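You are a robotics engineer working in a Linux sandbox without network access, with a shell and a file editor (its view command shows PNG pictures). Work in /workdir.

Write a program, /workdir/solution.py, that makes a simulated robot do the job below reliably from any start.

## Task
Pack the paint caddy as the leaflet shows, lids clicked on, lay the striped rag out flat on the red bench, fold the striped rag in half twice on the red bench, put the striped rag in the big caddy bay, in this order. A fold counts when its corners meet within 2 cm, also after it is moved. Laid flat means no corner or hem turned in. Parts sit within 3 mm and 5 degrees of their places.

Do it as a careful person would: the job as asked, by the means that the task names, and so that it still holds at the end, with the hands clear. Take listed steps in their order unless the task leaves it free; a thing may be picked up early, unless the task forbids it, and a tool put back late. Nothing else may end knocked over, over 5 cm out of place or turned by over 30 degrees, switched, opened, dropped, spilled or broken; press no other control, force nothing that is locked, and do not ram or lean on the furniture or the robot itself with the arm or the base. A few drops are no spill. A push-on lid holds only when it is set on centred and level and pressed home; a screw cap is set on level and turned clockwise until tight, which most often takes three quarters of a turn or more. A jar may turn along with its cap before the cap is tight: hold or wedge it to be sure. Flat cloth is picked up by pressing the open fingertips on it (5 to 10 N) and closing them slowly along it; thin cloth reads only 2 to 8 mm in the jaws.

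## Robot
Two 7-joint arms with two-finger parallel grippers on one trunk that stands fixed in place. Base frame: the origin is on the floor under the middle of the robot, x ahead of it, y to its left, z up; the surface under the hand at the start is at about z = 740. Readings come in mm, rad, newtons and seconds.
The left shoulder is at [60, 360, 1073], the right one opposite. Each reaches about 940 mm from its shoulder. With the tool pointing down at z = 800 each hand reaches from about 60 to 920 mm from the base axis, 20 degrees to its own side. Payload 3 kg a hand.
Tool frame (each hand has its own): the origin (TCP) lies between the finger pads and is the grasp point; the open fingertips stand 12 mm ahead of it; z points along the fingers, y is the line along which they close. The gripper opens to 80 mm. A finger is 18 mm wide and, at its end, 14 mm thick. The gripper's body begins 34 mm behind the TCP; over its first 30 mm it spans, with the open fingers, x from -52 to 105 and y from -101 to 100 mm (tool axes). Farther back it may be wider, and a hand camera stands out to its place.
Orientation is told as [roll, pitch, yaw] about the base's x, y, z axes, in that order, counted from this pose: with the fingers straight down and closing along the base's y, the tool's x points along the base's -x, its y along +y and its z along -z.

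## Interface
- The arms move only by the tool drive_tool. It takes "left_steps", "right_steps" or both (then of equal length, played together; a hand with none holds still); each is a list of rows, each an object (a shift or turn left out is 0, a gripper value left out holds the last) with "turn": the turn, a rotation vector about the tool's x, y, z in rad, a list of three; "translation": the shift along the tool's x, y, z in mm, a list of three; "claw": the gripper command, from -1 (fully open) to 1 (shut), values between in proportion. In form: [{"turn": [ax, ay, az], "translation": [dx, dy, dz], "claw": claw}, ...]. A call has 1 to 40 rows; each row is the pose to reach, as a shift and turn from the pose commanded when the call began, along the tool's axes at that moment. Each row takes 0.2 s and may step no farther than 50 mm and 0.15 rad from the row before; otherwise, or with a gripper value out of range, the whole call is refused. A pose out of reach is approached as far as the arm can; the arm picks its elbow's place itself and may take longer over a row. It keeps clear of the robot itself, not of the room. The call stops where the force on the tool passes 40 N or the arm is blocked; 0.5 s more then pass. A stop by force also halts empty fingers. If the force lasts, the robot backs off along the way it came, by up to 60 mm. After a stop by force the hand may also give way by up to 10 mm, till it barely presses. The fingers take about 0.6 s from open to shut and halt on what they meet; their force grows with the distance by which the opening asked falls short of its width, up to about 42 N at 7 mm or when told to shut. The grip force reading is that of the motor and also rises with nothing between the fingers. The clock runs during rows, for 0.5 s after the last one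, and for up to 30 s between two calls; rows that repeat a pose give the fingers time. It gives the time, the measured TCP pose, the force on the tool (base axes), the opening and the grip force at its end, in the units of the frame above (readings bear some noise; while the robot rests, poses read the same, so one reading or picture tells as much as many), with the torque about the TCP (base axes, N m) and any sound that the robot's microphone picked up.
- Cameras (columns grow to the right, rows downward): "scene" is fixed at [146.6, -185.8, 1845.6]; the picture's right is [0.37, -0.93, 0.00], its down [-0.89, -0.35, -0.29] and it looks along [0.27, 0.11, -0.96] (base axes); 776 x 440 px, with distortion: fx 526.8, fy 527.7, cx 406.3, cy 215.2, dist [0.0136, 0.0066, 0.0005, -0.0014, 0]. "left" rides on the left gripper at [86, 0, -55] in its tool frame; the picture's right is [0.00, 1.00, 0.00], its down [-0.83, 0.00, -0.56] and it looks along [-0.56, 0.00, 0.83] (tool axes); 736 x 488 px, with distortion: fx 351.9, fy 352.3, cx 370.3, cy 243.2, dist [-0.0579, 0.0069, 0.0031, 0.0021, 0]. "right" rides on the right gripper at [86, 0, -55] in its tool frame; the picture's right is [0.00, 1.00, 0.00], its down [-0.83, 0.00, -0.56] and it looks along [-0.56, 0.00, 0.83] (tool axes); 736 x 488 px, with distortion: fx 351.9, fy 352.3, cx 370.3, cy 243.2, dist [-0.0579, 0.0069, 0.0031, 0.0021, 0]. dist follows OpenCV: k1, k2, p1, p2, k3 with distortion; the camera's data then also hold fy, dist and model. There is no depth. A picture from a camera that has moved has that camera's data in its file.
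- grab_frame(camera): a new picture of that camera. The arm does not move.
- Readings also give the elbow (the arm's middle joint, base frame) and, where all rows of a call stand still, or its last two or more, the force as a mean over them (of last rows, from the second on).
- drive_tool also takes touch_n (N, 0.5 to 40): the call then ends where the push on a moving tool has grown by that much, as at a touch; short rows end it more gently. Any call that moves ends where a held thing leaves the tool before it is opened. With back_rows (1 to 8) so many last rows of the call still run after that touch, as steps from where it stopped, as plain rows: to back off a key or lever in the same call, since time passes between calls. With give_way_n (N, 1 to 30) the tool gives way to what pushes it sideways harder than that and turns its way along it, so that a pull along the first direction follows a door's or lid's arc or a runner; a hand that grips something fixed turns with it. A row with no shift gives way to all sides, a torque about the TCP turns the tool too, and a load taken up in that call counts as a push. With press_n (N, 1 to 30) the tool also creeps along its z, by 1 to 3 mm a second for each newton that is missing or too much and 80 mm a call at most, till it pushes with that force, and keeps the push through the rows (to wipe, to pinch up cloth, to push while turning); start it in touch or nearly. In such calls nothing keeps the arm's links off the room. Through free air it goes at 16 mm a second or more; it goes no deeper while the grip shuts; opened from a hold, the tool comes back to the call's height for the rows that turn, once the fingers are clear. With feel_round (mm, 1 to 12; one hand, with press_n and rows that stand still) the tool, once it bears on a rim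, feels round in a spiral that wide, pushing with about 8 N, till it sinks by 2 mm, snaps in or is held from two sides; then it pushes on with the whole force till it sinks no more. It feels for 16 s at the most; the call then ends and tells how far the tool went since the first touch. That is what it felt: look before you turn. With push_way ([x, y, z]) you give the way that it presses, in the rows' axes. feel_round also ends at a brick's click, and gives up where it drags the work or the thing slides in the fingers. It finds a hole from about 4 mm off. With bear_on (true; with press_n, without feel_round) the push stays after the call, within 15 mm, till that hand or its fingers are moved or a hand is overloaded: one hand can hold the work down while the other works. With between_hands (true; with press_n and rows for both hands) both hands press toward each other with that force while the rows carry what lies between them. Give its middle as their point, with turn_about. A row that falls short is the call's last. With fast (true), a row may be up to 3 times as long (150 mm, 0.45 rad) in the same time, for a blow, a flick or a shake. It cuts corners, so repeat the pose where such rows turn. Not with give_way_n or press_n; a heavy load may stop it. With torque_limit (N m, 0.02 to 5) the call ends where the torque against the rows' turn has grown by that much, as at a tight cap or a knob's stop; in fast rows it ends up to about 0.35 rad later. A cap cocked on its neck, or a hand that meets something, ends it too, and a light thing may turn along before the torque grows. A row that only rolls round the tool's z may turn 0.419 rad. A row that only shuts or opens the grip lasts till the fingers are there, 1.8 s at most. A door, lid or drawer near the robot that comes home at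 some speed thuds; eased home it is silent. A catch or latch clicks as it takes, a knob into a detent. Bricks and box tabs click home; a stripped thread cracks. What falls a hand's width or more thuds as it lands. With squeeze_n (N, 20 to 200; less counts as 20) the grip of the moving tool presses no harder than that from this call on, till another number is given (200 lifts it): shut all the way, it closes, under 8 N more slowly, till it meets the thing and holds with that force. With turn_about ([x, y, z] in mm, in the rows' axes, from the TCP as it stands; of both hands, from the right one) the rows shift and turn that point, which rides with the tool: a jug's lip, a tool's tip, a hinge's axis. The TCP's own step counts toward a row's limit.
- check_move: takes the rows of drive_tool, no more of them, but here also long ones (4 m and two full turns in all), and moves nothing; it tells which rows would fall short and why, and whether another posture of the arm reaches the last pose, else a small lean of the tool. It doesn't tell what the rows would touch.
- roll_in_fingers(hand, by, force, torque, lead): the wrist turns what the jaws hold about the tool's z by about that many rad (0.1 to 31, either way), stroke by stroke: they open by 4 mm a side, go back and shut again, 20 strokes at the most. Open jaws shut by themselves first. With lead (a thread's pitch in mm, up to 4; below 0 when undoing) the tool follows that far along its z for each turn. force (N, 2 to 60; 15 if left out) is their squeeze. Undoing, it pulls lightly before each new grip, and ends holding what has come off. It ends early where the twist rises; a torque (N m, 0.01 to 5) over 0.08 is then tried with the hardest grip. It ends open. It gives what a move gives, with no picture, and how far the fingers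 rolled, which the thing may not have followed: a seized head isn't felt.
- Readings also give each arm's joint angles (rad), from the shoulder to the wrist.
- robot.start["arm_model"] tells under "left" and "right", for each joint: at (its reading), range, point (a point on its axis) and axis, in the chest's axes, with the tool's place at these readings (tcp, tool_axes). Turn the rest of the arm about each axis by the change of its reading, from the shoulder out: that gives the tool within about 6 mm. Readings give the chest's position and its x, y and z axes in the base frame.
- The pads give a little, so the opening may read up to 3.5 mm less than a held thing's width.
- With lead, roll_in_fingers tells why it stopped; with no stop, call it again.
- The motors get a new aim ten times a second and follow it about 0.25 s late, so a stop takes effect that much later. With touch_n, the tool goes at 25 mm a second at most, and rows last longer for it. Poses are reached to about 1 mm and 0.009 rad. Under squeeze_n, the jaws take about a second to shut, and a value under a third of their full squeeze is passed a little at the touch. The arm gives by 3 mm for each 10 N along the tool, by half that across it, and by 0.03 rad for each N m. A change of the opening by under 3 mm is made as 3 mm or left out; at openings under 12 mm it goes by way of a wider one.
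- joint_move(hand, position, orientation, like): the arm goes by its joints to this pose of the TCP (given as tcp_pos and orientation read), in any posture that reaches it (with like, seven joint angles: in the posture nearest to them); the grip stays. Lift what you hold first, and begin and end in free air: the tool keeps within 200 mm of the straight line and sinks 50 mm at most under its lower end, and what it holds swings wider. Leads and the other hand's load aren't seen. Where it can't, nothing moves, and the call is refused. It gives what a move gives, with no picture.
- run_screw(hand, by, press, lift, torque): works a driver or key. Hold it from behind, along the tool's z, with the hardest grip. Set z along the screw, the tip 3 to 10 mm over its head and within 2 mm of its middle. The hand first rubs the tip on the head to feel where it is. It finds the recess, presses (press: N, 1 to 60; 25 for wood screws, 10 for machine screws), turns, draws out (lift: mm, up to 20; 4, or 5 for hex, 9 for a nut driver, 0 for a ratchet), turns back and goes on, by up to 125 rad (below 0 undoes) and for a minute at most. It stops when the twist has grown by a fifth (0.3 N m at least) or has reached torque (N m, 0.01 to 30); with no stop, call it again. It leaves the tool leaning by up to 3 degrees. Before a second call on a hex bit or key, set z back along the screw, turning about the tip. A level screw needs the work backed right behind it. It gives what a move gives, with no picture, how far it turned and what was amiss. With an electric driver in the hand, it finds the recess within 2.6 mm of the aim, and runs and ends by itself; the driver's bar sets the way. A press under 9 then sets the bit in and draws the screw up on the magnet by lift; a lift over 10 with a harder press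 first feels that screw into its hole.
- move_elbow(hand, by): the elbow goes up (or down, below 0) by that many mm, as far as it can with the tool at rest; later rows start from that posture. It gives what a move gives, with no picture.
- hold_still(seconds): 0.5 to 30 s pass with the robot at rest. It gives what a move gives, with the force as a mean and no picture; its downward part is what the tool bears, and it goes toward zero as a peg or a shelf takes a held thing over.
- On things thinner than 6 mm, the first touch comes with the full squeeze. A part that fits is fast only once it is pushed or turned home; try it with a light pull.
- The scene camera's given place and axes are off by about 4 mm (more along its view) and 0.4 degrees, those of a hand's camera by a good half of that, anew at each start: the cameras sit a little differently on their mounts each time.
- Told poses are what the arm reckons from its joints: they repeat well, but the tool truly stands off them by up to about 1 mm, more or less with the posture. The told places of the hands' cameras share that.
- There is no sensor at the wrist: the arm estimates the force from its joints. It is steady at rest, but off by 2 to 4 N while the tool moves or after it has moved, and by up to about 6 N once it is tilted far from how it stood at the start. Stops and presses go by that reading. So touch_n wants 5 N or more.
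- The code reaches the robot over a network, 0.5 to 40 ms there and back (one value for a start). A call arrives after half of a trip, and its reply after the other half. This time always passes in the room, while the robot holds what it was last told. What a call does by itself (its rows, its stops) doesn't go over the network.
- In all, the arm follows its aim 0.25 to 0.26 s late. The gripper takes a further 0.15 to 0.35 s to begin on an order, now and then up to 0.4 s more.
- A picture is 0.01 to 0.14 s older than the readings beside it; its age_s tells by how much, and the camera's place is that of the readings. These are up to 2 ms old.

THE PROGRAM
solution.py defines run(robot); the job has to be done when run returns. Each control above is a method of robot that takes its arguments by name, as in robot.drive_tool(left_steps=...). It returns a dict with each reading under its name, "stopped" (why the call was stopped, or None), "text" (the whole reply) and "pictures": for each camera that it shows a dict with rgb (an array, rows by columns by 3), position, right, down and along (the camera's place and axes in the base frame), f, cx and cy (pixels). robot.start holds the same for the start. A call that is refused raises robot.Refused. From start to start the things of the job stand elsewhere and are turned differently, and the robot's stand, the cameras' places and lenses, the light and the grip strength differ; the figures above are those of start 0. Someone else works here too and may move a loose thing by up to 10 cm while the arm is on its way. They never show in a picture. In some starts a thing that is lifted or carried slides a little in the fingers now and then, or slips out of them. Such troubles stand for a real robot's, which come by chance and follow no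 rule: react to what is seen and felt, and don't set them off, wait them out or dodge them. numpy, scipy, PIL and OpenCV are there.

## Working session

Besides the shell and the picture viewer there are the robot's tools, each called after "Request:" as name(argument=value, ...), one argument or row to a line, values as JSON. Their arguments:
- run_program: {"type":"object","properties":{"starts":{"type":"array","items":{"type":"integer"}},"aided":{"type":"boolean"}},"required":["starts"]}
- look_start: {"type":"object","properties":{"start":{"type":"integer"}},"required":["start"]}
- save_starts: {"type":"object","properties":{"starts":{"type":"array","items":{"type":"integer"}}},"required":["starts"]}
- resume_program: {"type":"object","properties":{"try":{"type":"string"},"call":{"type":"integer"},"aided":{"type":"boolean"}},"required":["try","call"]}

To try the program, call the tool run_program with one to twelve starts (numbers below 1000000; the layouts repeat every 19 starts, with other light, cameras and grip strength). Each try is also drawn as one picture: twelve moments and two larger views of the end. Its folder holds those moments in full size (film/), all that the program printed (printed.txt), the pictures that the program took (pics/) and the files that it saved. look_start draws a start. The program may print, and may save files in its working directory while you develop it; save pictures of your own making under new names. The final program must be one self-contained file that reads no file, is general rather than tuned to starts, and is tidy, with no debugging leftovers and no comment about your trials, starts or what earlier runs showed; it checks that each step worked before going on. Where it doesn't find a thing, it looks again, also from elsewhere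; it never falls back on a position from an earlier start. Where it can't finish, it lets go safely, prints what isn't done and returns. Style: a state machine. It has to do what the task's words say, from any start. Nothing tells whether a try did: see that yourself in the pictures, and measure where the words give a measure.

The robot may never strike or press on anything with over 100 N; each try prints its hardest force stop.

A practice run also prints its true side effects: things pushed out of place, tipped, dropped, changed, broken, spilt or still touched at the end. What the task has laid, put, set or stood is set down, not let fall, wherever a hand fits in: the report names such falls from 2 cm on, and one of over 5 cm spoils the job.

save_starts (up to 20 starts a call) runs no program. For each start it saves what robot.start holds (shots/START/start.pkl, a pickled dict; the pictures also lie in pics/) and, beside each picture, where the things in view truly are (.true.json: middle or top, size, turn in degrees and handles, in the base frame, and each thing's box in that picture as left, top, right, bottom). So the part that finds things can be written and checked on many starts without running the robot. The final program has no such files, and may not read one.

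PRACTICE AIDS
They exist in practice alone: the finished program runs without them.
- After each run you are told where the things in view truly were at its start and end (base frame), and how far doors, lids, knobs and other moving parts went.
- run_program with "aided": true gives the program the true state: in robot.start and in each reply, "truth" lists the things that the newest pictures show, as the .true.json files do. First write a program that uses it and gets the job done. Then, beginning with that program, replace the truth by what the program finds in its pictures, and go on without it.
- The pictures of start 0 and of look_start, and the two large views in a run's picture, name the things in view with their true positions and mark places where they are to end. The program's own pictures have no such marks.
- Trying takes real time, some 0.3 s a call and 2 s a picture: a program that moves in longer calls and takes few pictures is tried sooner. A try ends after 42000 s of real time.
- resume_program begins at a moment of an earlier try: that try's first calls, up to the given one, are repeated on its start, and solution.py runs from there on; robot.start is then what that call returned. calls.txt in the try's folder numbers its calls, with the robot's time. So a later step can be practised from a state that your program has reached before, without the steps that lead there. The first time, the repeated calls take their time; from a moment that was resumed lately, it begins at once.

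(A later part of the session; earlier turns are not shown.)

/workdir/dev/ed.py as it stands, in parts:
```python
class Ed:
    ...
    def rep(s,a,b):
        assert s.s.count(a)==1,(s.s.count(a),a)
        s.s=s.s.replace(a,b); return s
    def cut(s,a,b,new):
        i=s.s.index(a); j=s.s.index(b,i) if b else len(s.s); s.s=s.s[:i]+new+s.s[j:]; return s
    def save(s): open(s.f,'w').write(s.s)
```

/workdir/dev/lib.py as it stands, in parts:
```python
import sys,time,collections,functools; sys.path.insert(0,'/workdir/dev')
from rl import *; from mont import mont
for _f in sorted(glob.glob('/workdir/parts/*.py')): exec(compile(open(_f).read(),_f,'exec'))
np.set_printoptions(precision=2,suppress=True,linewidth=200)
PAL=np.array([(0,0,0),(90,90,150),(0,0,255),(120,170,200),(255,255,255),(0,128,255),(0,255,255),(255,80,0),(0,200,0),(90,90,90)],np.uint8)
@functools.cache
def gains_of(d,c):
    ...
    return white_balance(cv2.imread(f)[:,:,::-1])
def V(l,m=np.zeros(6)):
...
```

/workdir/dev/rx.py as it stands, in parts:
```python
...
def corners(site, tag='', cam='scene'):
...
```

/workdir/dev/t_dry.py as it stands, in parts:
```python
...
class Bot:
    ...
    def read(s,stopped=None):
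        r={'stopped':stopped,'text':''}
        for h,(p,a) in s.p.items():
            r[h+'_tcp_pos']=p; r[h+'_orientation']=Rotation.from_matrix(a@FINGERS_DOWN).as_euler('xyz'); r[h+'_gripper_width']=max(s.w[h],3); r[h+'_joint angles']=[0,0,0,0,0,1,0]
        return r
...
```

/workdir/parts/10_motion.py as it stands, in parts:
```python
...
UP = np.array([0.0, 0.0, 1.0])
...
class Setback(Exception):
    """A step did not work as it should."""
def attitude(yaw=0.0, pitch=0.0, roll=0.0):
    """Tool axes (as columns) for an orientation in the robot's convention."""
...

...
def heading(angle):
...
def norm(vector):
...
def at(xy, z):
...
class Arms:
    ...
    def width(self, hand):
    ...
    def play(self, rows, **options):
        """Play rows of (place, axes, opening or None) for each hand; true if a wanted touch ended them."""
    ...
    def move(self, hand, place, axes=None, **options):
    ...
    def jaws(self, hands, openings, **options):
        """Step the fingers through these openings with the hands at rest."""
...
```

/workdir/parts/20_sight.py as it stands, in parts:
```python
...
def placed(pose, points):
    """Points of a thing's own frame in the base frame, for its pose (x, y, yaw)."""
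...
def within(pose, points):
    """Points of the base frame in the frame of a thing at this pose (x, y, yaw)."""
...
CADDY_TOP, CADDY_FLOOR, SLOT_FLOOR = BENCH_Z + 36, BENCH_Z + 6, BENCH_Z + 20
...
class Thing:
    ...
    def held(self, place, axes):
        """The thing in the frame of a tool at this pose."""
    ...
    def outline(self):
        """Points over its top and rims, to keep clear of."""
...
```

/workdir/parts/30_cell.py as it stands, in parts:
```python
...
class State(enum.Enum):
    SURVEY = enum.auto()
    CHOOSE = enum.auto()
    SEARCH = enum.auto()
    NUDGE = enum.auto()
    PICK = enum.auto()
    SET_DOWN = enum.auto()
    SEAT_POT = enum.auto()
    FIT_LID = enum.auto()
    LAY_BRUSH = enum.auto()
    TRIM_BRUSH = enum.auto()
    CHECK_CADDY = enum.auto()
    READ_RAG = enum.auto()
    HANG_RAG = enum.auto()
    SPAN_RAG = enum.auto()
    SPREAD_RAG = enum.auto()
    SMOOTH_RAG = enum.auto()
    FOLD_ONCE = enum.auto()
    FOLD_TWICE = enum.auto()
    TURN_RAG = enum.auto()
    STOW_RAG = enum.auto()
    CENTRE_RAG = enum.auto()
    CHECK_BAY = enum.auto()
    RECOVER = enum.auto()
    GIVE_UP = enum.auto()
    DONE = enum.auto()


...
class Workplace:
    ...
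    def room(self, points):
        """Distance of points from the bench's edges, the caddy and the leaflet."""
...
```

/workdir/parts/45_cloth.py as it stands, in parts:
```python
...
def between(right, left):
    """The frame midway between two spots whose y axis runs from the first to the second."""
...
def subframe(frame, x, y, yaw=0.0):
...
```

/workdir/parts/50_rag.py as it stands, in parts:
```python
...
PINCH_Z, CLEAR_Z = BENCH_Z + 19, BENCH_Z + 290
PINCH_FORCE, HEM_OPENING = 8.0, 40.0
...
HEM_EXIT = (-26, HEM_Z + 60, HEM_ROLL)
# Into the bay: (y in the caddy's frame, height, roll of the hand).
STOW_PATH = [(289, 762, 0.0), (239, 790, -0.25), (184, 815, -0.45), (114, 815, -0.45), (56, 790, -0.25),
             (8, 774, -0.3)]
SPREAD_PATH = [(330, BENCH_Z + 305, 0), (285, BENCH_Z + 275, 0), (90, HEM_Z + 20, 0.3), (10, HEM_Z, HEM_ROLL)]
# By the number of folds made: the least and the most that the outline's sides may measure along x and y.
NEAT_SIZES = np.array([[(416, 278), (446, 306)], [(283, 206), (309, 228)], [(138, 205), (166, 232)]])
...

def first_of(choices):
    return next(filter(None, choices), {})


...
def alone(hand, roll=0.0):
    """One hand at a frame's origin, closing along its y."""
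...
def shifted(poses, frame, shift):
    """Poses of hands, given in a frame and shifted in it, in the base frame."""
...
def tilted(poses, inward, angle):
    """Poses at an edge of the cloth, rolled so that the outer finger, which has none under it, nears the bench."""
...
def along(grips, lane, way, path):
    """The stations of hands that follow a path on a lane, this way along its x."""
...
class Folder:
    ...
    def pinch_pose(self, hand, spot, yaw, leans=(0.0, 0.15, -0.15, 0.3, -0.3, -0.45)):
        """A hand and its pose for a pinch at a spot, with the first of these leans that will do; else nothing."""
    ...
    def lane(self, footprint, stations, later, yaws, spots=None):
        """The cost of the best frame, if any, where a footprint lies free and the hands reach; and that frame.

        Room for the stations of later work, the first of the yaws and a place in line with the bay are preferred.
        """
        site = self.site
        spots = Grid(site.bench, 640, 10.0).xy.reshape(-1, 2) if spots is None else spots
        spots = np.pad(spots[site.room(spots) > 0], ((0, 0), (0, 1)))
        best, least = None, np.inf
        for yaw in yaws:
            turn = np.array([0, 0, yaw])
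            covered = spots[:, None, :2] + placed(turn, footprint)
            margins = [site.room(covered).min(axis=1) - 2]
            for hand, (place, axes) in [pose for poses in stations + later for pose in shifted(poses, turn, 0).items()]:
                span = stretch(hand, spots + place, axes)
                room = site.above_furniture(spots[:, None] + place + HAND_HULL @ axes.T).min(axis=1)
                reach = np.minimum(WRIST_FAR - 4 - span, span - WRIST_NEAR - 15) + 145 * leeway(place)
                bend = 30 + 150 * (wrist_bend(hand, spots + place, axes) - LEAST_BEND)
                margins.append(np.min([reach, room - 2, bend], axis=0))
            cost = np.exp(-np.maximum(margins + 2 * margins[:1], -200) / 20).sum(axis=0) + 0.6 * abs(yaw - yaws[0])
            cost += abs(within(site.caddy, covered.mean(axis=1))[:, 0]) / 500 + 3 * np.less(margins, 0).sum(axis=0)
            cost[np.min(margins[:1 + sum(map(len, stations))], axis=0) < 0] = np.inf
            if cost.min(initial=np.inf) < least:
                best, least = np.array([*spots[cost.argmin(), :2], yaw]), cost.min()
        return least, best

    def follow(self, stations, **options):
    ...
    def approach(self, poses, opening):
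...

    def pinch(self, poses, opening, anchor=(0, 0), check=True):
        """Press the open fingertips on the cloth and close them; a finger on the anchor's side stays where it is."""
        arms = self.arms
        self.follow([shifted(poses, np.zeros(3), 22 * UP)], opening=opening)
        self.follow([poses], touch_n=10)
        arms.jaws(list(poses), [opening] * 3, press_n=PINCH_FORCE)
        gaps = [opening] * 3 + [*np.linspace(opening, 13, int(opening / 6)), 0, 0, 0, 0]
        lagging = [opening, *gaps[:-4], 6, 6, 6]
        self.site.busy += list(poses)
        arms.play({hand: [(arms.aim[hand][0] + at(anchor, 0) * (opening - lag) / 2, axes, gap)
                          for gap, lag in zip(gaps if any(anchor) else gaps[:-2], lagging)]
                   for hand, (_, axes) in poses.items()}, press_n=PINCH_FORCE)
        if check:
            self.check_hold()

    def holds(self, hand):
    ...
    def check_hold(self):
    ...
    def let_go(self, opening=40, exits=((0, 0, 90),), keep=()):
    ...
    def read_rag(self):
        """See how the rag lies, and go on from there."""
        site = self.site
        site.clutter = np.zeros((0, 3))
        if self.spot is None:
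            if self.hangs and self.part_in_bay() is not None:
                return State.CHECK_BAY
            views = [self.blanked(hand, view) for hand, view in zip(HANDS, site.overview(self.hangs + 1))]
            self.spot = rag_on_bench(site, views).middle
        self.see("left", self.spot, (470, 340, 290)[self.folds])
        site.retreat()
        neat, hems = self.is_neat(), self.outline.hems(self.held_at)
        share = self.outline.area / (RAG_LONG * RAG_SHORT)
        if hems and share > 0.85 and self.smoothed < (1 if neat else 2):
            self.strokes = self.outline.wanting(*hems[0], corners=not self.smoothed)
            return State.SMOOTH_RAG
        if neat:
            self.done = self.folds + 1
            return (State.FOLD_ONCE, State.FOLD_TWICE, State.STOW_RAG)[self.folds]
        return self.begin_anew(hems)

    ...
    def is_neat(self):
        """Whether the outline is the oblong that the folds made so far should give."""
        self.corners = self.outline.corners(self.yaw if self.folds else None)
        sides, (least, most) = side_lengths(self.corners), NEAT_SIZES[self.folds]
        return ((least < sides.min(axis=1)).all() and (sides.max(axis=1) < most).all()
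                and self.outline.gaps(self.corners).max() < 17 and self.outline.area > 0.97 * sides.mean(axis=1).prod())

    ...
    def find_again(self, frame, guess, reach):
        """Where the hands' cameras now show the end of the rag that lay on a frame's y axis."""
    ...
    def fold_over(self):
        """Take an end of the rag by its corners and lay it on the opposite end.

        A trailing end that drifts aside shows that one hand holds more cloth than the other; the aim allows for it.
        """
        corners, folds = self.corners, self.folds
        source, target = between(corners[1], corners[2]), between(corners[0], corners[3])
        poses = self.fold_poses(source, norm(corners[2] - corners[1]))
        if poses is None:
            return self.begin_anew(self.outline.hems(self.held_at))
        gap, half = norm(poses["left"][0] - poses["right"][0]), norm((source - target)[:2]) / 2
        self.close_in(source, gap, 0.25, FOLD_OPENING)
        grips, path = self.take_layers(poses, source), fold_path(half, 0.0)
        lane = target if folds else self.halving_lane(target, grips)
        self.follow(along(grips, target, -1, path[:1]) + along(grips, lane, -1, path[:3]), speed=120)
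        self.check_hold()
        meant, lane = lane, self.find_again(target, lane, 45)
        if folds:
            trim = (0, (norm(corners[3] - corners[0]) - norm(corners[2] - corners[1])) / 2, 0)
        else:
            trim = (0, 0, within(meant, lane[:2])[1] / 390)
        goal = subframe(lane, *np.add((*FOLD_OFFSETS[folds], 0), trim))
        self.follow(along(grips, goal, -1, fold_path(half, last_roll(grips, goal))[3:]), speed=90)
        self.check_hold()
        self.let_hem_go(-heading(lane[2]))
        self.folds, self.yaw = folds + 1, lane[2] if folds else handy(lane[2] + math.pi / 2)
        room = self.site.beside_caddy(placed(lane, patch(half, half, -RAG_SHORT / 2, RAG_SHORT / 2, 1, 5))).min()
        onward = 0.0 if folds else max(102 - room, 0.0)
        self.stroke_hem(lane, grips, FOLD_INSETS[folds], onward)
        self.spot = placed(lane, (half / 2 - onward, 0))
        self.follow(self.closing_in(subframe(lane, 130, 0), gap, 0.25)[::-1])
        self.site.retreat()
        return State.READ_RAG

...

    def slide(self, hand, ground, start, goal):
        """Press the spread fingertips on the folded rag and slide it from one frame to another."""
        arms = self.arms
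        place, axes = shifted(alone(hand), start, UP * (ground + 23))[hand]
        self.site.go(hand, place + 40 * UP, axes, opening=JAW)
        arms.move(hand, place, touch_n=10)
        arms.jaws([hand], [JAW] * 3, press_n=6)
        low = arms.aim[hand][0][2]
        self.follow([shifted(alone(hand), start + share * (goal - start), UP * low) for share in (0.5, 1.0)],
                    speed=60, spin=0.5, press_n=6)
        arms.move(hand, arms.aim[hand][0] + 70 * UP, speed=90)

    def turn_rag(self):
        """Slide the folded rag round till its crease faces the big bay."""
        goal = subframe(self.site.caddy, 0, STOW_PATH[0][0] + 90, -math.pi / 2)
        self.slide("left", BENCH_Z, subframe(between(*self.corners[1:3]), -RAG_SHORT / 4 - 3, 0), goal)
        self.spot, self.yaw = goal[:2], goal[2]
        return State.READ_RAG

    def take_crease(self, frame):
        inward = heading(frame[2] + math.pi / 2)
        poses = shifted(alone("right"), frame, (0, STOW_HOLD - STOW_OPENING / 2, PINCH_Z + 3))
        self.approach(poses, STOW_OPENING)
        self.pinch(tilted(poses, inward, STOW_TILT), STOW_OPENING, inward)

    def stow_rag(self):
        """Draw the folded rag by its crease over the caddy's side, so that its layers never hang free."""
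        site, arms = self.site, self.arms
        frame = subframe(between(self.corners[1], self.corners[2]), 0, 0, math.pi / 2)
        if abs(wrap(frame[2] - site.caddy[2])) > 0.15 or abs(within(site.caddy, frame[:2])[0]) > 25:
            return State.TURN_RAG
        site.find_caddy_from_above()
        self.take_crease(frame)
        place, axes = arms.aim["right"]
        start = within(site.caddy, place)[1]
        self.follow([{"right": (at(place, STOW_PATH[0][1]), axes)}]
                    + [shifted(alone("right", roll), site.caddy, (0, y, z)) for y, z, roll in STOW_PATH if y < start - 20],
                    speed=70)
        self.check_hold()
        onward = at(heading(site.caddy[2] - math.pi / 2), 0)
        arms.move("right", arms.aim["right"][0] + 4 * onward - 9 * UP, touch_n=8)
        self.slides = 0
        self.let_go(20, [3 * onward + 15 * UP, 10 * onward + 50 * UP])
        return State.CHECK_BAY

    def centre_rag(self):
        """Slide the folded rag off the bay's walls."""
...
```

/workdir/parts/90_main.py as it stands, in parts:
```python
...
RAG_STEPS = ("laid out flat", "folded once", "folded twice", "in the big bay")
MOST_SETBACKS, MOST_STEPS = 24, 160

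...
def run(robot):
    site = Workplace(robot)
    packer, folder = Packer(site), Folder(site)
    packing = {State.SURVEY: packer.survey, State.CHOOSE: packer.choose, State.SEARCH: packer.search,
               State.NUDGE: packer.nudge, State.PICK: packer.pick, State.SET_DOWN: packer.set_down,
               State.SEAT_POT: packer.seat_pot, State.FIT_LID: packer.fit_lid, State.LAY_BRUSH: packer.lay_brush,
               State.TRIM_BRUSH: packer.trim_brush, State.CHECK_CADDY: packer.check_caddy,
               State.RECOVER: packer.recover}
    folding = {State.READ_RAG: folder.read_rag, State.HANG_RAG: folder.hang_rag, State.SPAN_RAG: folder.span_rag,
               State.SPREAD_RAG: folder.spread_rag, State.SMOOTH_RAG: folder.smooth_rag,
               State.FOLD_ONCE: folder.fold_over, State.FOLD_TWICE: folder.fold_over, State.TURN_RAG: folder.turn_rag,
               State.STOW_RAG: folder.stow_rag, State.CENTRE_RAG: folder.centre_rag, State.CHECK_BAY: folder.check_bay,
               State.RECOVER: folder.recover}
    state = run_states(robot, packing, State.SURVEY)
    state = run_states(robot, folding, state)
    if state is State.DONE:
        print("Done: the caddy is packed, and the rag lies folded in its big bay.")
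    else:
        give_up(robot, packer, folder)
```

```bash
cd /workdir/dev; python3 s_fold.py 034 2>&1 | cut -c1-170 | head -150
```

```text
78 F1 far dx -14 dy -19 z  3 14 | near dx  15 dy   4 z  3  4
78     stroked                x [ 0  0  0 -3] y [  0 -15  12  -7] z [ 1  3  1 21] xy 27 3d 28
78     staged                 x [  0  15 -12   6] y [ 0 -1  1 -4] z [ 1  3  1 21] xy 27 3d 27
78     bay                    x [ 0  2 -3  0] y [  0 -17  14  -1] z [ 7  9  7 28] xy 31 3d 31
78 F1 far dx -11 dy -13 z  8 13 | near dx  10 dy   4 z  1  4
78     stroked                x [ 0  2 -1 -1] y [  0 -14  -3 -10] z [ 1  3  7 16] xy 14 3d 18
78     staged                 x [ 0 14  2  9] y [ 0 -1 -2 -3] z [ 1  3  7 16] xy 14 3d 18
78 == !?!???hnSm12ttBh!hnSmm!Sm12tt!!!!!!!!!!!!!!!!!!!!t! 3055
91 F1 far dx  -6 dy -16 z  1 15 | near dx   5 dy  -9 z  1  1
91     stroked                x [  0 -11   3   5] y [ 0 -5  2 -5] z [ 1  2  6 21] xy 16 3d 25
91     staged                 x [ 0  5 -2  5] y [  0 -11   3   5] z [ 1  2  6 21] xy 16 3d 25
91 == !?!?hnSmmSm12tt!!!!!!!!!!!!!!!!!!!!!!! 2266
96 F1 far dx  -3 dy  -9 z  1  1 | near dx  -1 dy  -2 z  4  6
96     stroked                x [ 0 -3 -9 -6] y [ 0  1 10 -1] z [ 2  4 14 22] xy 13 3d 21
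96     staged                 x [  0  -1 -10   1] y [ 0 -3 -8 -6] z [ 2  4 14 22] xy 13 3d 21
96     bay                    x [ 0 -1 -4  1] y [0 1 3 1] z [10 12 25 29] xy 5 3d 19
96 F1 far dx  -7 dy  -7 z  4  4 | near dx  -2 dy  -5 z 12 18
96     stroked                x [  0  -4 -12 -10] y [ 0  1 -1 -4] z [ 2  4 18 17] xy 12 3d 20
96     staged                 x [ 0 -1  1  4] y [  0  -4 -12 -10] z [ 2  4 18 17] xy 12 3d 20
96     bay                    x [ 0 -1 -5 -4] y [ 0  1 -2 -3] z [12 14 27 28] xy 5 3d 17
96 F1 far dx  -4 dy -14 z  1 11 | near dx   7 dy -12 z  6 16
96     stroked                x [  0 -11 -12  -8] y [ 0 -7  1 -4] z [ 1  6 10 16] xy 13 3d 17
96     staged                 x [ 0  4 -4  2] y [  0 -12 -11  -8] z [ 1  6 10 16] xy 13 3d 17
96     bay                    x [ 0 -7 -6 -4] y [ 0 -3  2 -2] z [ 7 15 18 26] xy 8 3d 20
96 F1 far dx -14 dy -14 z  1 15 | near dx  12 dy  -5 z  1  4
96     stroked                x [ 0 -1 -4  9] y [  0 -11 -14  -5] z [ 1  3  6 37] xy 16 3d 37
96     staged                 x [ 0 12 14  6] y [ 0 -2 -6  9] z [ 1  3  6 37] xy 17 3d 38
96     bay                    x [ 0  6  0 20] y [  0 -10  -2 -10] z [13 19 20 44] xy 22 3d 38
96 == !?!?hnSmmSm12tBcBhhnSS!hnSm12tBhnSm12tBhnSmmSm12ttB 4495
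104 F1 far dx  -6 dy -11 z 10  4 | near dx  12 dy -12 z  4 13
104     stroked                x [ 0 -6 -8 -1] y [ 0 -8 -1  1] z [1 4 9 6] xy 10 3d 11
104     staged                 x [ 0  7  0 -1] y [ 0 -7 -8 -1] z [1 4 9 6] xy 10 3d 11
104     bay                    x [ 0 -6 -5 -3] y [ 0 -7  0  1] z [ 7  9 14 15] xy 9 3d 10
104 F1 far dx -25 dy  20 z  3  3 | near dx   3 dy  -5 z  3 11
104     stroked                x [ 0 -8 -7 15] y [  0  -3   6 -14] z [ 2  1 11 15] xy 30 3d 30
104     staged                 x [ 0  3 -6 15] y [ 0 -8 -6 15] z [ 2  1 11 15] xy 30 3d 30
104     bay                    x [ 0 -5 -3 21] y [  0  -4   3 -15] z [ 8  7 20 20] xy 30 3d 31
104 F1 far dx   7 dy  -3 z  3  5 | near dx -15 dy -22 z  5 13
104     stroked                x [  0 -18 -18  -7] y [ 0 16 12 19] z [ 2  9 20 11] xy 24 3d 28
104     staged                 x [  0 -17 -13 -20] y [  0 -18 -18  -7] z [ 2  9 20 11] xy 25 3d 29
104     bay                    x [  0 -15  -6  28] y [ 0 13  8 32] z [ 9 22 34  7] xy 47 3d 50
104 == hh!hhnSSm12tBhhnS!hnhnSmmSmmSm12tBhnhhn!SmmSm12tBcB 4475
114 F1 far dx  -4 dy  -6 z  5  9 | near dx   0 dy -14 z  3 10
114     stroked                x [  0 -11 -14  -9] y [0 3 7 4] z [ 1  4 15 16] xy 16 3d 21
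114     staged                 x [ 0 -3 -7 -4] y [  0 -11 -14  -9] z [ 1  4 15 16] xy 16 3d 21
114     bay                    x [ 0 -8 -5 -1] y [0 2 6 5] z [ 8 10 21 25] xy 8 3d 18
114 F1 far dx  -9 dy -10 z  1  9 | near dx   9 dy   1 z  1 17
114     stroked                x [  0  -3 -19  -8] y [ 0 -5  1 -7] z [ 1  1  1 25] xy 19 3d 28
114     staged                 x [ 0  4 -4  6] y [  0  -4 -19  -9] z [ 1  1  1 25] xy 19 3d 28
114     bay                    x [  0  -3 -12  10] y [ 0 -5 -7 -6] z [ 7 15 38 32] xy 22 3d 34
114 F1 far dx   0 dy -17 z  1  3 | near dx  -4 dy  -9 z  3  8
114 F1 far dx   0 dy   0 z  1  3 | near dx   0 dy   5 z 10 18
114     stroked                x [ 0  4 -9  4] y [ 0  3  2 -3] z [ 6  6 19  9] xy 14 3d 18
114     staged                 x [ 0 -3 -2  3] y [ 0  4 -9  4] z [ 6  6 19  9] xy 14 3d 18
114     bay                    x [0 2 0 8] y [ 0  8 10 17] z [21 20 34 16] xy 19 3d 21
114 == hh!Sm12tBhhnhnhnhnhnSm12ttBcBhhnSm12hhhnSm12ttBcB 4254
117 F1 far dx  -3 dy  -8 z  1 11 | near dx  10 dy  -7 z  2 13
117     stroked                x [ 0 -6 -6  0] y [ 0 -7  3 -4] z [ 2  2  2 18] xy 10 3d 18
117     staged                 x [ 0  6 -3  4] y [ 0 -7 -6  0] z [ 2  2  2 18] xy 9 3d 18
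117     bay                    x [ 0 -4 -5  1] y [ 0 -6  2 -2] z [ 7  9  9 25] xy 8 3d 18
117 F1 far dx  -7 dy -12 z  7  4 | near dx  14 dy -13 z  1 13
117     stroked                x [  0 -14  -7   1] y [  0 -10   2   1] z [ 1  4  9 12] xy 19 3d 20
117     staged                 x [ 0 10 -2 -1] y [  0 -14  -7   1] z [ 1  4  9 12] xy 19 3d 20
117 == hnSmmSm12tBhhnSmmSmmSm12tt!!!!!!!!!!!!!!!!!!!!!!! 3185
119 F1 far dx  -2 dy  -8 z  1 11 | near dx   2 dy -10 z  1  1
119     stroked                x [  0 -10 -10  -4] y [ 0 -2  5 -3] z [ 1  1 12 19] xy 11 3d 19
119     staged                 x [ 0  1 -6  2] y [  0 -10  -9  -4] z [ 1  1 12 19] xy 11 3d 19
119     bay                    x [ 0 -6 -3  0] y [ 0 -2  5  1] z [ 7  8 20 26] xy 8 3d 19
119 F1 far dx  -5 dy -17 z  7 19 | near dx   9 dy  -8 z  5 11
119     stroked                x [  0  -9 -12  10] y [ 0 -8 -5 -7] z [ 1  1  1 11] xy 22 3d 24
119     staged                 x [0 9 6 7] y [  0  -9 -12  10] z [ 1  1  1 11] xy 22 3d 24
119     bay                    x [ 0 -8 -8  0] y [ 0 -7 -5 -3] z [ 7  7  9 15] xy 11 3d 12
119 == h!hh!hnSmmSm12tBhnSm12tBhhhhnSS!hhnSm1SmmSmmSmmhnh!hnSS!hhnSm 5364
120 F1 far dx  -3 dy  -4 z  1  8 | near dx -12 dy -24 z  1 15
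120     stroked                x [  0 -23 -36 -23] y [ 0 15 16 15] z [ 1  2  5 15] xy 39 3d 40
120     staged                 x [  0 -14 -15 -14] y [  0 -23 -36 -23] z [ 1  2  5 15] xy 39 3d 39
120     bay                    x [  0  -7 -20   3] y [0 2 2 6] z [ 7 10 19 23] xy 23 3d 24
120 F1 far dx  -3 dy -16 z  1 17 | near dx   2 dy -12 z  1  5
120     stroked                x [  0 -12  -8 -11] y [ 0 -3  5 -2] z [ 1  3  1 15] xy 12 3d 18
120     staged                 x [ 0  2 -5  1] y [  0 -12  -7 -11] z [ 1  3  1 15] xy 12 3d 18
120     bay                    x [  0 -11  -7  -8] y [ 0 -3  5  3] z [ 7  9  7 20] xy 11 3d 16
120 F1 far dx  -4 dy  11 z  1 17 | near dx   4 dy  -4 z  5  8
120     stroked                x [  0   4 -20  -9] y [ 0  3 -1 -5] z [ 3  4 14 13] xy 24 3d 26
120     staged                 x [ 0 -2 -3  3] y [  0   4 -20 -10] z [ 3  4 14 13] xy 24 3d 26
120     bay                    x [  0   2 -22   2] y [ 0  3  0 -7] z [ 8  9 21 27] xy 25 3d 27
120 F1 far dx  21 dy  -3 z  1  8 | near dx  12 dy  10 z  3 13
120 == !?hnSm12tBcBcBhnSmmSm1!hhnSm12tttBhhnSm12tBcBcBhhhn!hhnSm12hhhh!hhhnSm 5381
122 F1 far dx  -3 dy -22 z  3 16 | near dx -14 dy -29 z  1  6
122 == !?hhnS!S!S!S!hnS!Sm12hnhnhnhnhnSmmS!Sm1S!1hnSSSmmS!hnSm1!hnhnhnhnhnhnhnhhn 5316
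125 F1 far dx  -7 dy -32 z  3  2 | near dx  -1 dy  -1 z  1  8
125     stroked                x [ 0 -3 25  6] y [0 1 7 3] z [ 1  4 10 22] xy 29 3d 29
125     staged                 x [ 0 -2 -1 -2] y [ 0 -2 27  7] z [ 1  4 10 22] xy 29 3d 30
125     bay                    x [ 0 -1 27 16] y [0 0 9 0] z [ 7 12 18 44] xy 29 3d 40
125 F1 far dx  -7 dy  -5 z  4  7 | near dx   3 dy  -7 z  1 13
125     stroked                x [ 0 -4 -1  6] y [ 0 -1  0 -6] z [ 1  8 17 20] xy 11 3d 21
125     staged                 x [0 0 0 7] y [ 0 -5 -1  4] z [ 1  8 17 20] xy 11 3d 21
125     bay                    x [ 0 -3  3 30] y [ 0 -1 -1  1] z [ 7 17 30 24] xy 33 3d 34
125 == !hnSmmSmmSmmSmmhnSm12tBcBhnS!hnhnhnSmmSm12tBcB 4017
127 F1 far dx  -2 dy -11 z  6  9 | near dx   1 dy  -9 z  5  7
127     stroked                x [ 0 -9 -4 -1] y [ 0 -1  2  1] z [1 3 5 7] xy 9 3d 9
127     staged                 x [ 0  1 -2 -1] y [ 0 -9 -3  0] z [1 3 5 7] xy 9 3d 10
127     bay                    x [ 0 -9 -2  5] y [ 0 -1  3  2] z [1 3 6 6] xy 14 3d 15
127     staged                 x [ 0 -9 -2  5] y [ 0 -1  3  2] z [1 3 6 6] xy 14 3d 15
127     bay                    x [ 0  0  4 69] y [ 0  7  8 28] z [15 24 19  7] xy 74 3d 75
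127 F1 far dx  -4 dy -11 z  5 12 | near dx  23 dy  -6 z  7 26
127     stroked                x [ 0 -7  4  7] y [  0 -10   5   1] z [ 3  8  1 13] xy 19 3d 20
127     staged                 x [ 0  9 -5  0] y [ 0 -8  5  7] z [ 3  8  1 13] xy 19 3d 20
127     bay                    x [ 0 -6  1  4] y [ 0 -7  8  4] z [ 8 14  7 18] xy 17 3d 18
127 F1 far dx  -1 dy  -1 z  2 15 | near dx   8 dy   1 z  3 19
127     stroked                x [ 0 -2 -1  9] y [0 1 8 0] z [ 1 11 12 10] xy 13 3d 14
127     staged                 x [ 0 -1 -8  1] y [ 0 -2  0  9] z [ 1 11 12 10] xy 13 3d 14
127     bay                    x [ 0 -2 -2  5] y [ 0  1  7 -5] z [ 7 15 17 20] xy 14 3d 15
127 == hnSmmSm12t!!!!!!!!!B!!!!!BcBcBhhhhnSmmSmmSm12tBhnSmmSmmSm12tB 4451
130 F1 far dx -12 dy -18 z  8  2 | near dx   2 dy  -5 z  1  5
130     stroked                x [ 0 -6 13  3] y [ 0 -3 17  7] z [ 1  4  6 10] xy 28 3d 28
130     staged                 x [  0   2 -15  -6] y [ 0 -6 16  4] z [ 1  4  6 10] xy 28 3d 28
130     bay                    x [ 0 -5 12  5] y [ 0 -2 18  9] z [ 7 10 12 16] xy 26 3d 26
130 F1 far dx  -3 dy -11 z  4  8 | near dx   4 dy -12 z  1  4
130     stroked                x [  0 -15 -13   4] y [ 0 -2  1  2] z [ 1  1 14 11] xy 19 3d 22
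130     staged                 x [ 0  1 -2 -2] y [  0 -15 -13   4] z [ 1  1 14 11] xy 19 3d 22
130 == !h!h!hnS!hhnSm12tBhhhhnSSmmSm12t!!!!!!!!!!!!!!!!!!!! 3818
```

```bash
cd /workdir; cp parts/50_rag.py dev/50_rag_034.py.txt; cat dev/ed.py; grep -E "^(==|QUAD|CRASH|Setback|RAG (lifted|taut|refound))" data/034_start122/printed.txt | cut -c1-170 | sed -n 14,140p
```

```text
class Ed:
    def __init__(s,f): s.f='/workdir/'+f; s.s=open(s.f).read()
    def rep(s,a,b):
        assert s.s.count(a)==1,(s.s.count(a),a)
        s.s=s.s.replace(a,b); return s
    def cut(s,a,b,new):
        i=s.s.index(a); j=s.s.index(b,i) if b else len(s.s); s.s=s.s[:i]+new+s.s[j:]; return s
    def save(s): open(s.f,'w').write(s.s)
== SET_DOWN ('pot', 'green') 115
== PICK ('pot', 'green') 127
== SEAT_POT ('pot', 'green') 134
== CHOOSE ('pot', 'green') 145
== PICK ('pot', 'yellow') 145
== SET_DOWN ('pot', 'yellow') 153
== PICK ('pot', 'yellow') 165
== SEAT_POT ('pot', 'yellow') 173
== CHOOSE ('pot', 'yellow') 186
== PICK ('lid', 'blue') 186
== FIT_LID ('lid', 'blue') 193
== CHOOSE ('lid', 'blue') 204
== PICK ('lid', 'orange') 204
== FIT_LID ('lid', 'orange') 211
Setback in FIT_LID: the move was stopped (stopped in row 12 (right hand): the held thing left the tool; the commanded pose is now the measured one)
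== RECOVER ('lid', 'orange') 215
== SURVEY ('lid', 'orange') 216
== CHOOSE ('lid', 'orange') 224
== SEARCH ('lid', 'orange') 224
== PICK ('lid', 'orange') 243
== FIT_LID ('lid', 'orange') 258
== CHOOSE ('lid', 'orange') 276
== PICK ('lid', 'green') 276
== SET_DOWN ('lid', 'green') 284
== PICK ('lid', 'green') 295
== FIT_LID ('lid', 'green') 304
== CHOOSE ('lid', 'green') 317
== PICK ('lid', 'yellow') 317
== SET_DOWN ('lid', 'yellow') 323
== PICK ('lid', 'yellow') 336
== FIT_LID ('lid', 'yellow') 343
== CHOOSE ('lid', 'yellow') 366
== PICK ('brush', None) 366
== LAY_BRUSH ('brush', None) 381
== TRIM_BRUSH ('brush', None) 398
== CHOOSE ('brush', None) 422
== CHECK_CADDY ('brush', None) 422
== READ_RAG  424
QUAD 0 False [[248.0, 278.0], [162.0, 84.0]] [12.0, 13.0, 11.0, 17.0] 0.915
== HANG_RAG  435
== HANG_RAG  584
== SPAN_RAG  681
== READ_RAG  781
QUAD 0 False [[400.0, 271.0], [226.0, 222.0]] [6.0, 15.0, 22.0, 33.0] 0.977
== SPREAD_RAG  809
Setback in SPREAD_RAG: there is no room for the rag on the bench
== RECOVER  817
== READ_RAG  859
QUAD 0 False [[398.0, 283.0], [230.0, 187.0]] [6.0, 11.0, 23.0, 28.0] 0.995
== SPREAD_RAG  896
Setback in SPREAD_RAG: there is no room for the rag on the bench
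== RECOVER  904
== READ_RAG  961
QUAD 0 False [[363.0, 249.0], [225.0, 188.0]] [5.0, 3.0, 2.0, 27.0] 1.11
== SPREAD_RAG  1001
Setback in SPREAD_RAG: there is no room for the rag on the bench
== RECOVER  1010
== READ_RAG  1050
QUAD 0 False [[370.0, 249.0], [221.0, 202.0]] [5.0, 3.0, 2.0, 30.0] 1.059
== SPREAD_RAG  1097
Setback in SPREAD_RAG: there is no room for the rag on the bench
== RECOVER  1104
== READ_RAG  1156
QUAD 0 False [[366.0, 246.0], [219.0, 202.0]] [5.0, 7.0, 4.0, 31.0] 1.072
== HANG_RAG  1164
== SPAN_RAG  1229
== READ_RAG  1308
QUAD 0 False [[421.0, 296.0], [225.0, 212.0]] [5.0, 4.0, 37.0, 34.0] 0.93
== SPREAD_RAG  1332
Setback in SPREAD_RAG: there is no room for the rag on the bench
== RECOVER  1340
== READ_RAG  1367
QUAD 0 False [[445.0, 355.0], [220.0, 206.0]] [3.0, 1.0, 76.0, 42.0] 0.848
== SPREAD_RAG  1394
RAG lifted 188 [[-2, -204, 299], [7, -191, 56], [23, 218, 42], [2, 187, 287]] 0.18 311.0 w [2.4, 2.4] # 430
RAG taut 32 [[-2, -221, 298], [14, -193, 55], [16, 221, 39], [2, 205, 287]] 0.11 310.0 w [2.4, 2.4] # 434
== READ_RAG  1479
QUAD 0 False [[428.0, 433.0], [263.0, 267.0]] [12.0, 0.0, 16.0, 5.0] 0.996
== SMOOTH_RAG  1486
== READ_RAG  1556
QUAD 0 True [[429.0, 433.0], [287.0, 298.0]] [13.0, 10.0, 16.0, 5.0] 0.992
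== FOLD_ONCE  1563
RAG refound [3.0, 7.0, 0.0]
== READ_RAG  1643
QUAD 1 True [[294.0, 306.0], [223.0, 214.0]] [3.0, 4.0, 13.0, 3.0] 0.996
== FOLD_TWICE  1659
== HANG_RAG  1659
== SPAN_RAG  1736
== READ_RAG  1828
QUAD 0 False [[230.0, 364.0], [220.0, 251.0]] [36.0, 33.0, 0.0, 1.0] 1.101
== HANG_RAG  1836
== SPAN_RAG  1915
== HANG_RAG  1922
== SPAN_RAG  2010
== READ_RAG  2113
QUAD 0 False [[396.0, 387.0], [184.0, 63.0]] [1.0, 1.0, 6.0, 24.0] 1.371
== HANG_RAG  2121
== SPAN_RAG  2190
== HANG_RAG  2198
== SPAN_RAG  2291
== READ_RAG  2379
QUAD 0 False [[288.0, 161.0], [220.0, 224.0]] [11.0, 1.0, 30.0, 30.0] 1.531
== SPREAD_RAG  2405
RAG lifted 196 [[4, -203, 286], [24, -201, 75], [43, 203, 54], [8, 199, 285]] 0.15 313.0 w [2.4, 3.1] # 668
RAG taut 5 [[4, -206, 285], [27, -201, 75], [46, 202, 56], [8, 202, 286]] 0.13 313.0 w [2.4, 3.1] # 672
== READ_RAG  2495
QUAD 0 False [[425.0, 434.0], [248.0, 256.0]] [0.0, 2.0, 9.0, 7.0] 0.999
== SMOOTH_RAG  2498
== READ_RAG  2568
QUAD 0 False [[424.0, 435.0], [255.0, 310.0]] [20.0, 3.0, 8.0, 7.0] 0.987
== SMOOTH_RAG  2575
== READ_RAG  2605
QUAD 0 False [[424.0, 435.0], [255.0, 310.0]] [20.0, 3.0, 8.0, 7.0] 0.987
== SPREAD_RAG  2632
Setback in SPREAD_RAG: there is no room for the rag on the bench
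== RECOVER  2639
== READ_RAG  2669
QUAD 0 False [[435.0, 432.0], [269.0, 300.0]] [19.0, 8.0, 19.0, 15.0] 0.986
== SPREAD_RAG  2713
RAG lifted 200 [[-26, -230, 42], [0, -206, 298], [1, 208, 290], [7, 186, 33]] 0.14 313.0 w [2.4, 2.4] # 777
RAG taut 17 [[-6, -234, 40], [1, -215, 299], [1, 216, 291], [0, 185, 34]] 0.09 313.0 w [2.4, 2.4] # 781
== READ_RAG  2805
QUAD 0 True [[436.0, 435.0], [285.0, 299.0]] [8.0, 14.0, 4.0, 14.0] 0.99
== SMOOTH_RAG  2815
== READ_RAG  2864
QUAD 0 True [[436.0, 435.0], [285.0, 300.0]] [6.0, 13.0, 3.0, 14.0] 0.993
== FOLD_ONCE  2870
```

```bash
cd /workdir; cat > /tmp/p41.py <<'EOF'
import sys; sys.path.insert(0,'/workdir/dev')
from ed import Ed
e=Ed('parts/50_rag.py')
e.cut('# Into the bay:','SPREAD_PATH =','''# Into the bay: (y of the crease in the caddy's frame, height, roll of the hand).
STOW_PATH = [(280, 762, 0.0), (230, 790, -0.25), (175, 815, -0.45), (105, 815, -0.45), (47, 790, -0.25), (-1, 774, -0.3)]
''')
e.cut('# By the number of folds made','def first_of','''# By the number of folds made: the least and the most that the outline's sides may measure along x and y,
# and how far it may stay from the corners of its straightened sides.
NEAT_SIZES = np.array([[(420, 283), (446, 306)], [(283, 206), (309, 228)], [(138, 205), (166, 232)]])
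NEAT_GAPS = (12.0, 17.0, 17.0)
# For either fold: the fingers' distance from the sides, the hands' tilts to try, and the aim's offset.
FOLD_INSETS, FOLD_TILTS, FOLD_OFFSETS = (32.0, 25.0), ((0.02, 0.04), (0.045, 0.06, 0.08)), ((6.0, -3.0), (9.0, 4.0))
FOLD_OPENING, FOLD_HOLD = 46.0, 36.0
# Grips to try on the last crease: the inner finger's distance from it, the opening, the tilt, the least width held.
CREASE_GRIPS = ((18.0, 32.0, 0.11, 3.0), (40.0, 50.0, 0.06, 0.7))


''')
e.rep('''            margins = [site.room(covered).min(axis=1) - 2]
''','''            margins = [site.room(covered).min(axis=1) - 2]
            musts = margins[:]
''')
e.rep('''                margins.append(np.min([reach, room - 2, bend], axis=0))
''','''                musts.append(np.minimum(reach, room - 2))
                margins.append(np.minimum(musts[-1], bend))
''')
e.rep("cost[np.min(margins[:1 + sum","cost[np.min(musts[:1 + sum")
e.rep('''self.outline.gaps(self.corners).max() < 17 and self.outline.area > 0.97 * sides.mean(axis=1).prod())''',
'''self.outline.gaps(self.corners).max() < NEAT_GAPS[self.folds]
                and self.outline.area > 0.97 * sides.mean(axis=1).prod())''')
e.rep('''        if neat:
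            self.done = self.folds + 1
''','''        if self.folds == 2 and share < 0.35 and not self.smoothed:
            return State.UNCURL_RAG
        if neat:
            self.done = self.folds + 1
''')
e.cut('''        """Take an end of the rag by its corners and lay it on the opposite end.''','''        corners, folds = self.corners, self.folds''',
'''        """Take an end of the rag by its corners and lay it on the opposite end."""
''')
e.cut('''        meant, lane = lane, self.find_again''','''        self.follow(along(grips, goal, -1''','''        lane = self.find_again(target, lane, 45)
        aside = folds * (norm(corners[3] - corners[0]) - norm(corners[2] - corners[1])) / 2
        goal = subframe(lane, FOLD_OFFSETS[folds][0], FOLD_OFFSETS[folds][1] + aside)
''')
e.rep('''        self.spot = placed(lane, (half / 2 - onward, 0))
''','''        self.spot, self.smoothed = placed(lane, (half / 2 - onward, 0)), 0
''')
e.rep('''    def slide(self, hand, ground''','''    def dab(self, hand, place):
        """Press the shut fingertips on the cloth below a place, and rise again."""
        arms = self.arms
        arms.move(hand, place + 45 * UP, opening=0)
        arms.move(hand, place, speed=60)
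        arms.jaws([hand], [0] * 3, press_n=5)
        arms.move(hand, place + 60 * UP, speed=90)

    def uncurl_rag(self):
        """The top corner stays curled from the fold; a slight ridge, raised beside it and pressed flat, turns it down."""
        arms, self.smoothed = self.arms, 1
        hem = between(self.corners[0], self.corners[3])
        corner, inward = subframe(at(self.corners[3], hem[2]), 0, -16), at(heading(hem[2]), 0)
        poses = self.pinch_pose("left", placed(corner, (34, 0)), hem[2] - math.pi / 2, (0.1, 0.0, 0.2, -0.1, 0.3))
        if poses:
            self.approach(poses, 36)
            self.press_on(shifted(poses, np.zeros(3), 3 * UP), 36, 6)
            place, axes = arms.aim["left"]
            gaps = [36] * 3 + [*np.linspace(36, 22, 4), 22, 22, 22]
            arms.play({"left": [(place + inward * (36 - lag) / 2, poses["left"][1], gap)
                                for gap, lag in zip(gaps, [36, *gaps])]}, press_n=6)
            arms.move("left", arms.aim["left"][0] + 50 * UP, speed=60)
            self.dab("left", poses["left"][0] + 2 * UP)
        return State.READ_RAG

    def slide(self, hand, ground''')
e.rep('''    def pinch(self, poses, opening, anchor=(0, 0), check=True):
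        """Press the open fingertips on the cloth and close them; a finger on the anchor's side stays where it is."""
        arms = self.arms
        self.follow([shifted(poses, np.zeros(3), 22 * UP)], opening=opening)
        self.follow([poses], touch_n=10)
        arms.jaws(list(poses), [opening] * 3, press_n=PINCH_FORCE)
''','''    def press_on(self, poses, opening, force):
        self.follow([shifted(poses, np.zeros(3), 22 * UP)], opening=opening)
        self.follow([poses], touch_n=10)
        self.arms.jaws(list(poses), [opening] * 3, press_n=force)

    def pinch(self, poses, opening, anchor=(0, 0), check=True):
        """Press the open fingertips on the cloth and close them; a finger on the anchor's side stays where it is."""
        arms = self.arms
        self.press_on(poses, opening, PINCH_FORCE)
''')
e.rep("subframe(self.site.caddy, 0, STOW_PATH[0][0] + 90, -math.pi / 2)","subframe(self.site.caddy, 0, STOW_PATH[0][0] + 99, -math.pi / 2)")
e.cut('    def take_crease(self, frame):','    def stow_rag','''    def take_crease(self, frame):
        """Pinch the crease on a frame's x axis and raise it; tells how far it reaches beyond the fingers.

        A crease that lies flat slips under the outer finger, wholly or in part; it is then taken farther in.
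        """
        arms, inward = self.arms, heading(frame[2] + math.pi / 2)
        for hold, opening, tilt, least in CREASE_GRIPS:
            poses = shifted(alone("right"), frame, (0, hold - opening / 2, PINCH_Z + 3))
            self.approach(poses, opening)
            self.pinch(tilted(poses, inward, tilt), opening, inward, check=False)
            low = arms.aim["right"][0]
            arms.move("right", at(low, STOW_PATH[0][1] + 4), speed=60)
            if arms.width("right") > least:
                return hold / 2
            arms.move("right", low + 3 * UP, speed=60)
            self.let_go(20, [30 * UP])
        raise Setback("the rag's crease is not in the hand")

''')
e.cut('''        self.take_crease(frame)
        place''','''        self.check_hold()
        onward = at(heading(site.caddy[2]''','''        beyond = self.take_crease(frame)
        start = within(site.caddy, arms.aim["right"][0])[1] - beyond
        self.follow([shifted(alone("right", roll), site.caddy, (0, y + beyond, z))
                     for y, z, roll in STOW_PATH if y < start - 20], speed=70)
''')
e.rep('''        self.let_go(20, [3 * onward + 15 * UP, 10 * onward + 50 * UP])
''','''        self.let_go(20, [3 * onward + 15 * UP, 10 * onward + 50 * UP])
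        arms.move("right", arms.aim["right"][0] + 10 * UP, attitude(site.caddy[2]))
        self.dab("right", at(placed(site.caddy, (0, STOW_PATH[-1][0] + 2 * beyond)), CADDY_FLOOR + 21))
''')
e.save()
Ed('parts/30_cell.py').rep("    TURN_RAG = enum.auto()\n","    UNCURL_RAG = enum.auto()\n    TURN_RAG = enum.auto()\n").save()
e=Ed('parts/90_main.py')
e.rep('''State.FOLD_ONCE: folder.fold_over, State.FOLD_TWICE: folder.fold_over, State.TURN_RAG: folder.turn_rag,
               State.STOW_RAG: folder.stow_rag, State.CENTRE_RAG: folder.centre_rag, State.CHECK_BAY: folder.check_bay,
               State.RECOVER: folder.recover}''','''State.FOLD_ONCE: folder.fold_over, State.FOLD_TWICE: folder.fold_over,
               State.UNCURL_RAG: folder.uncurl_rag, State.TURN_RAG: folder.turn_rag, State.STOW_RAG: folder.stow_rag,
               State.CENTRE_RAG: folder.centre_rag, State.CHECK_BAY: folder.check_bay, State.RECOVER: folder.recover}''')
e.rep("MOST_SETBACKS, MOST_STEPS = 24, 160","MOST_SETBACKS, MOST_STEPS = 40, 400")
e.save()
EOF
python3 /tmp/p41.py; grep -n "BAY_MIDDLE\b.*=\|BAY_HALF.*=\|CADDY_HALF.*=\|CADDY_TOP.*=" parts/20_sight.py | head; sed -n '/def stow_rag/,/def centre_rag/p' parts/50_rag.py
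```

```text
226:CADDY_HALF = np.array([142.0, 167.0])
227:CADDY_TOP, CADDY_FLOOR, SLOT_FLOOR = BENCH_Z + 36, BENCH_Z + 6, BENCH_Z + 20
230:BAY_MIDDLE, BAY_HALF = np.array([0.0, 69.0]), np.array([136.0, 92.0])
    def stow_rag(self):
        """Draw the folded rag by its crease over the caddy's side, so that its layers never hang free."""
        site, arms = self.site, self.arms
        frame = subframe(between(self.corners[1], self.corners[2]), 0, 0, math.pi / 2)
        if abs(wrap(frame[2] - site.caddy[2])) > 0.15 or abs(within(site.caddy, frame[:2])[0]) > 25:
            return State.TURN_RAG
        site.find_caddy_from_above()
        beyond = self.take_crease(frame)
        start = within(site.caddy, arms.aim["right"][0])[1] - beyond
        self.follow([shifted(alone("right", roll), site.caddy, (0, y + beyond, z))
                     for y, z, roll in STOW_PATH if y < start - 20], speed=70)
        self.check_hold()
        onward = at(heading(site.caddy[2] - math.pi / 2), 0)
        arms.move("right", arms.aim["right"][0] + 4 * onward - 9 * UP, touch_n=8)
        self.slides = 0
        self.let_go(20, [3 * onward + 15 * UP, 10 * onward + 50 * UP])
        arms.move("right", arms.aim["right"][0] + 10 * UP, attitude(site.caddy[2]))
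        self.dab("right", at(placed(site.caddy, (0, STOW_PATH[-1][0] + 2 * beyond)), CADDY_FLOOR + 21))
        return State.CHECK_BAY

    def centre_rag(self):
```

```bash
cd /workdir; cat > /tmp/p41b.py <<'EOF'
import sys; sys.path.insert(0,'/workdir/dev')
from ed import Ed
e=Ed('parts/50_rag.py')
e.rep('''        arms.move("right", arms.aim["right"][0] + 10 * UP, attitude(site.caddy[2]))
''','')
e.rep("CREASE_GRIPS = ((18.0, 32.0, 0.11, 3.0), (40.0, 50.0, 0.06, 0.7))","CREASE_GRIPS = ((18.0, 32.0, 0.11, 3.0), (40.0, 50.0, 0.06, 0.7), (50.0, 60.0, 0.06, 0.7))")
e.save()
EOF
python3 /tmp/p41b.py; cd dev; sed -i 's/max(s.w\[h\],3)/max(s.w[h],3.5)/' t_dry.py; time SP=1 K="((1,-1),)" python3 t_dry.py 0 6 8 13 15 2>&1 | cut -c1-260
```

```text
1 0 [570. -75.] 18 238 [[245,575,-6,1,0,0]] SPREAD_/r/hit=3
1 6 [670.  75.] 18 239 [[125,475,-6,1,65,0]] 
1 8 [770.  75.] 18 241 [[-135,475,-6,-1,81,0]] 
1 13 [720.  75.] 18 243 [[-105,505,-6,-1,61,0]] 
1 15 [770.  75.] 18 244 [[-125,475,-6,-1,71,0]] FOLD_TW/r/far=1
real	1m37.965s
user	1m11.596s
sys	0m13.814s
```

```bash
cd /workdir; grep -E "^(==|QUAD|CRASH|Setback|RAG (refound|stroked))" data/034_start122/printed.txt | cut -c1-170 | sed -n 140,200p; ls data/034_start122 | head; grep -n "FOLD_TWICE  1659" -B12 data/034_start122/printed.txt | cut -c1-220
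```

```text
QUAD 0 True [[439.0, 431.0], [291.0, 290.0]] [3.0, 6.0, 10.0, 17.0] 0.991
== FOLD_ONCE  2937
== HANG_RAG  2937
== SPAN_RAG  3023
== READ_RAG  3132
QUAD 0 False [[333.0, 437.0], [161.0, 215.0]] [1.0, 4.0, 3.0, 2.0] 0.978
== SPREAD_RAG  3164
== READ_RAG  3293
QUAD 0 False [[409.0, 430.0], [190.0, 269.0]] [12.0, 46.0, 39.0, 17.0] 0.901
== SPREAD_RAG  3326
== READ_RAG  3427
QUAD 0 False [[419.0, 427.0], [202.0, 289.0]] [13.0, 51.0, 52.0, 17.0] 0.898
== SPREAD_RAG  3455
== READ_RAG  3543
QUAD 0 False [[430.0, 432.0], [288.0, 296.0]] [2.0, 18.0, 15.0, 13.0] 0.987
== SMOOTH_RAG  3550
== READ_RAG  3601
QUAD 0 False [[430.0, 433.0], [288.0, 297.0]] [1.0, 18.0, 12.0, 7.0] 0.991
== SMOOTH_RAG  3609
== READ_RAG  3626
QUAD 0 False [[431.0, 434.0], [288.0, 297.0]] [1.0, 18.0, 13.0, 7.0] 0.991
== SPREAD_RAG  3651
Setback in SPREAD_RAG: there is no room for the rag on the bench
== RECOVER  3662
== READ_RAG  3710
QUAD 0 False [[434.0, 432.0], [291.0, 285.0]] [0.0, 12.0, 22.0, 17.0] 0.987
== HANG_RAG  3724
== SPAN_RAG  3788
== READ_RAG  3885
QUAD 0 False [[422.0, 428.0], [182.0, 153.0]] [8.0, 0.0, 7.0, 54.0] 0.945
== SPREAD_RAG  3916
== READ_RAG  4008
QUAD 0 True [[437.0, 426.0], [295.0, 293.0]] [3.0, 14.0, 7.0, 4.0] 0.995
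== SMOOTH_RAG  4017
== READ_RAG  4051
QUAD 0 True [[437.0, 425.0], [295.0, 295.0]] [2.0, 6.0, 7.0, 4.0] 0.998
== FOLD_ONCE  4057
RAG refound [1.0, 15.0, -1.6]
Setback in FOLD_ONCE: a hand fell short of its aim
== RECOVER  4107
== READ_RAG  4113
QUAD 0 False [[292.0, 297.0], [228.0, 237.0]] [8.0, 5.0, 2.0, 6.0] 0.999
== HANG_RAG  4128
== SPAN_RAG  4201
== READ_RAG  4278
QUAD 0 False [[312.0, 444.0], [226.0, 236.0]] [45.0, 43.0, 10.0, 8.0] 0.875
== HANG_RAG  4287
== SPAN_RAG  4361
== HANG_RAG  4368
== SPAN_RAG  4436
== HANG_RAG  4442
== SPAN_RAG  4513
== HANG_RAG  4519
== SPAN_RAG  4628
== READ_RAG  4756
QUAD 0 False [[319.0, 346.0], [226.0, 128.0]] [40.0, 1.0, 5.0, 11.0] 1.009
== HANG_RAG  4759
== SPAN_RAG  4851
== READ_RAG  4927
QUAD 0 False [[368.0, 380.0], [197.0, 75.0]] [7.0, 0.0, 7.0, 27.0] 1.232
== HANG_RAG  4937
log.pkl
pics
printed.txt
632-  #525 pic left
633-CLOSE f1 525
634-  #526 t=888.8 r=1.4 L9 [412.6, 113.9, 852.9] o[-0.002, 0.553, -0.298] F[-0.2, -0.1, -1.0] w79.4  
635-  #527 pic left
636-CLOSE f1 527
637-  #528 t=891.1 r=1.3 L9 [425.6, 307.6, 830.3] o[-0.003, 0.103, -1.206] F[-0.5, 0.6, -0.2] w79.4  
638-  #529 pic left
639-CLOSE f1 529
640-  #530 t=893.6 r=1.5 L9 [459.9, 295.5, 832.0] o[-0.002, 0.555, -0.303] F[-1.2, -1.1, -0.2] w79.4  
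641-  #531 pic left
642-CLOSE f1 531
643-  #532 t=895.0 r=0.8 L4 [460.3, 295.7, 908.8] o[-0.004, 0.553, -0.305] F[0.1, 0.2, -0.6] w79.4  
644:== FOLD_TWICE  1659
```

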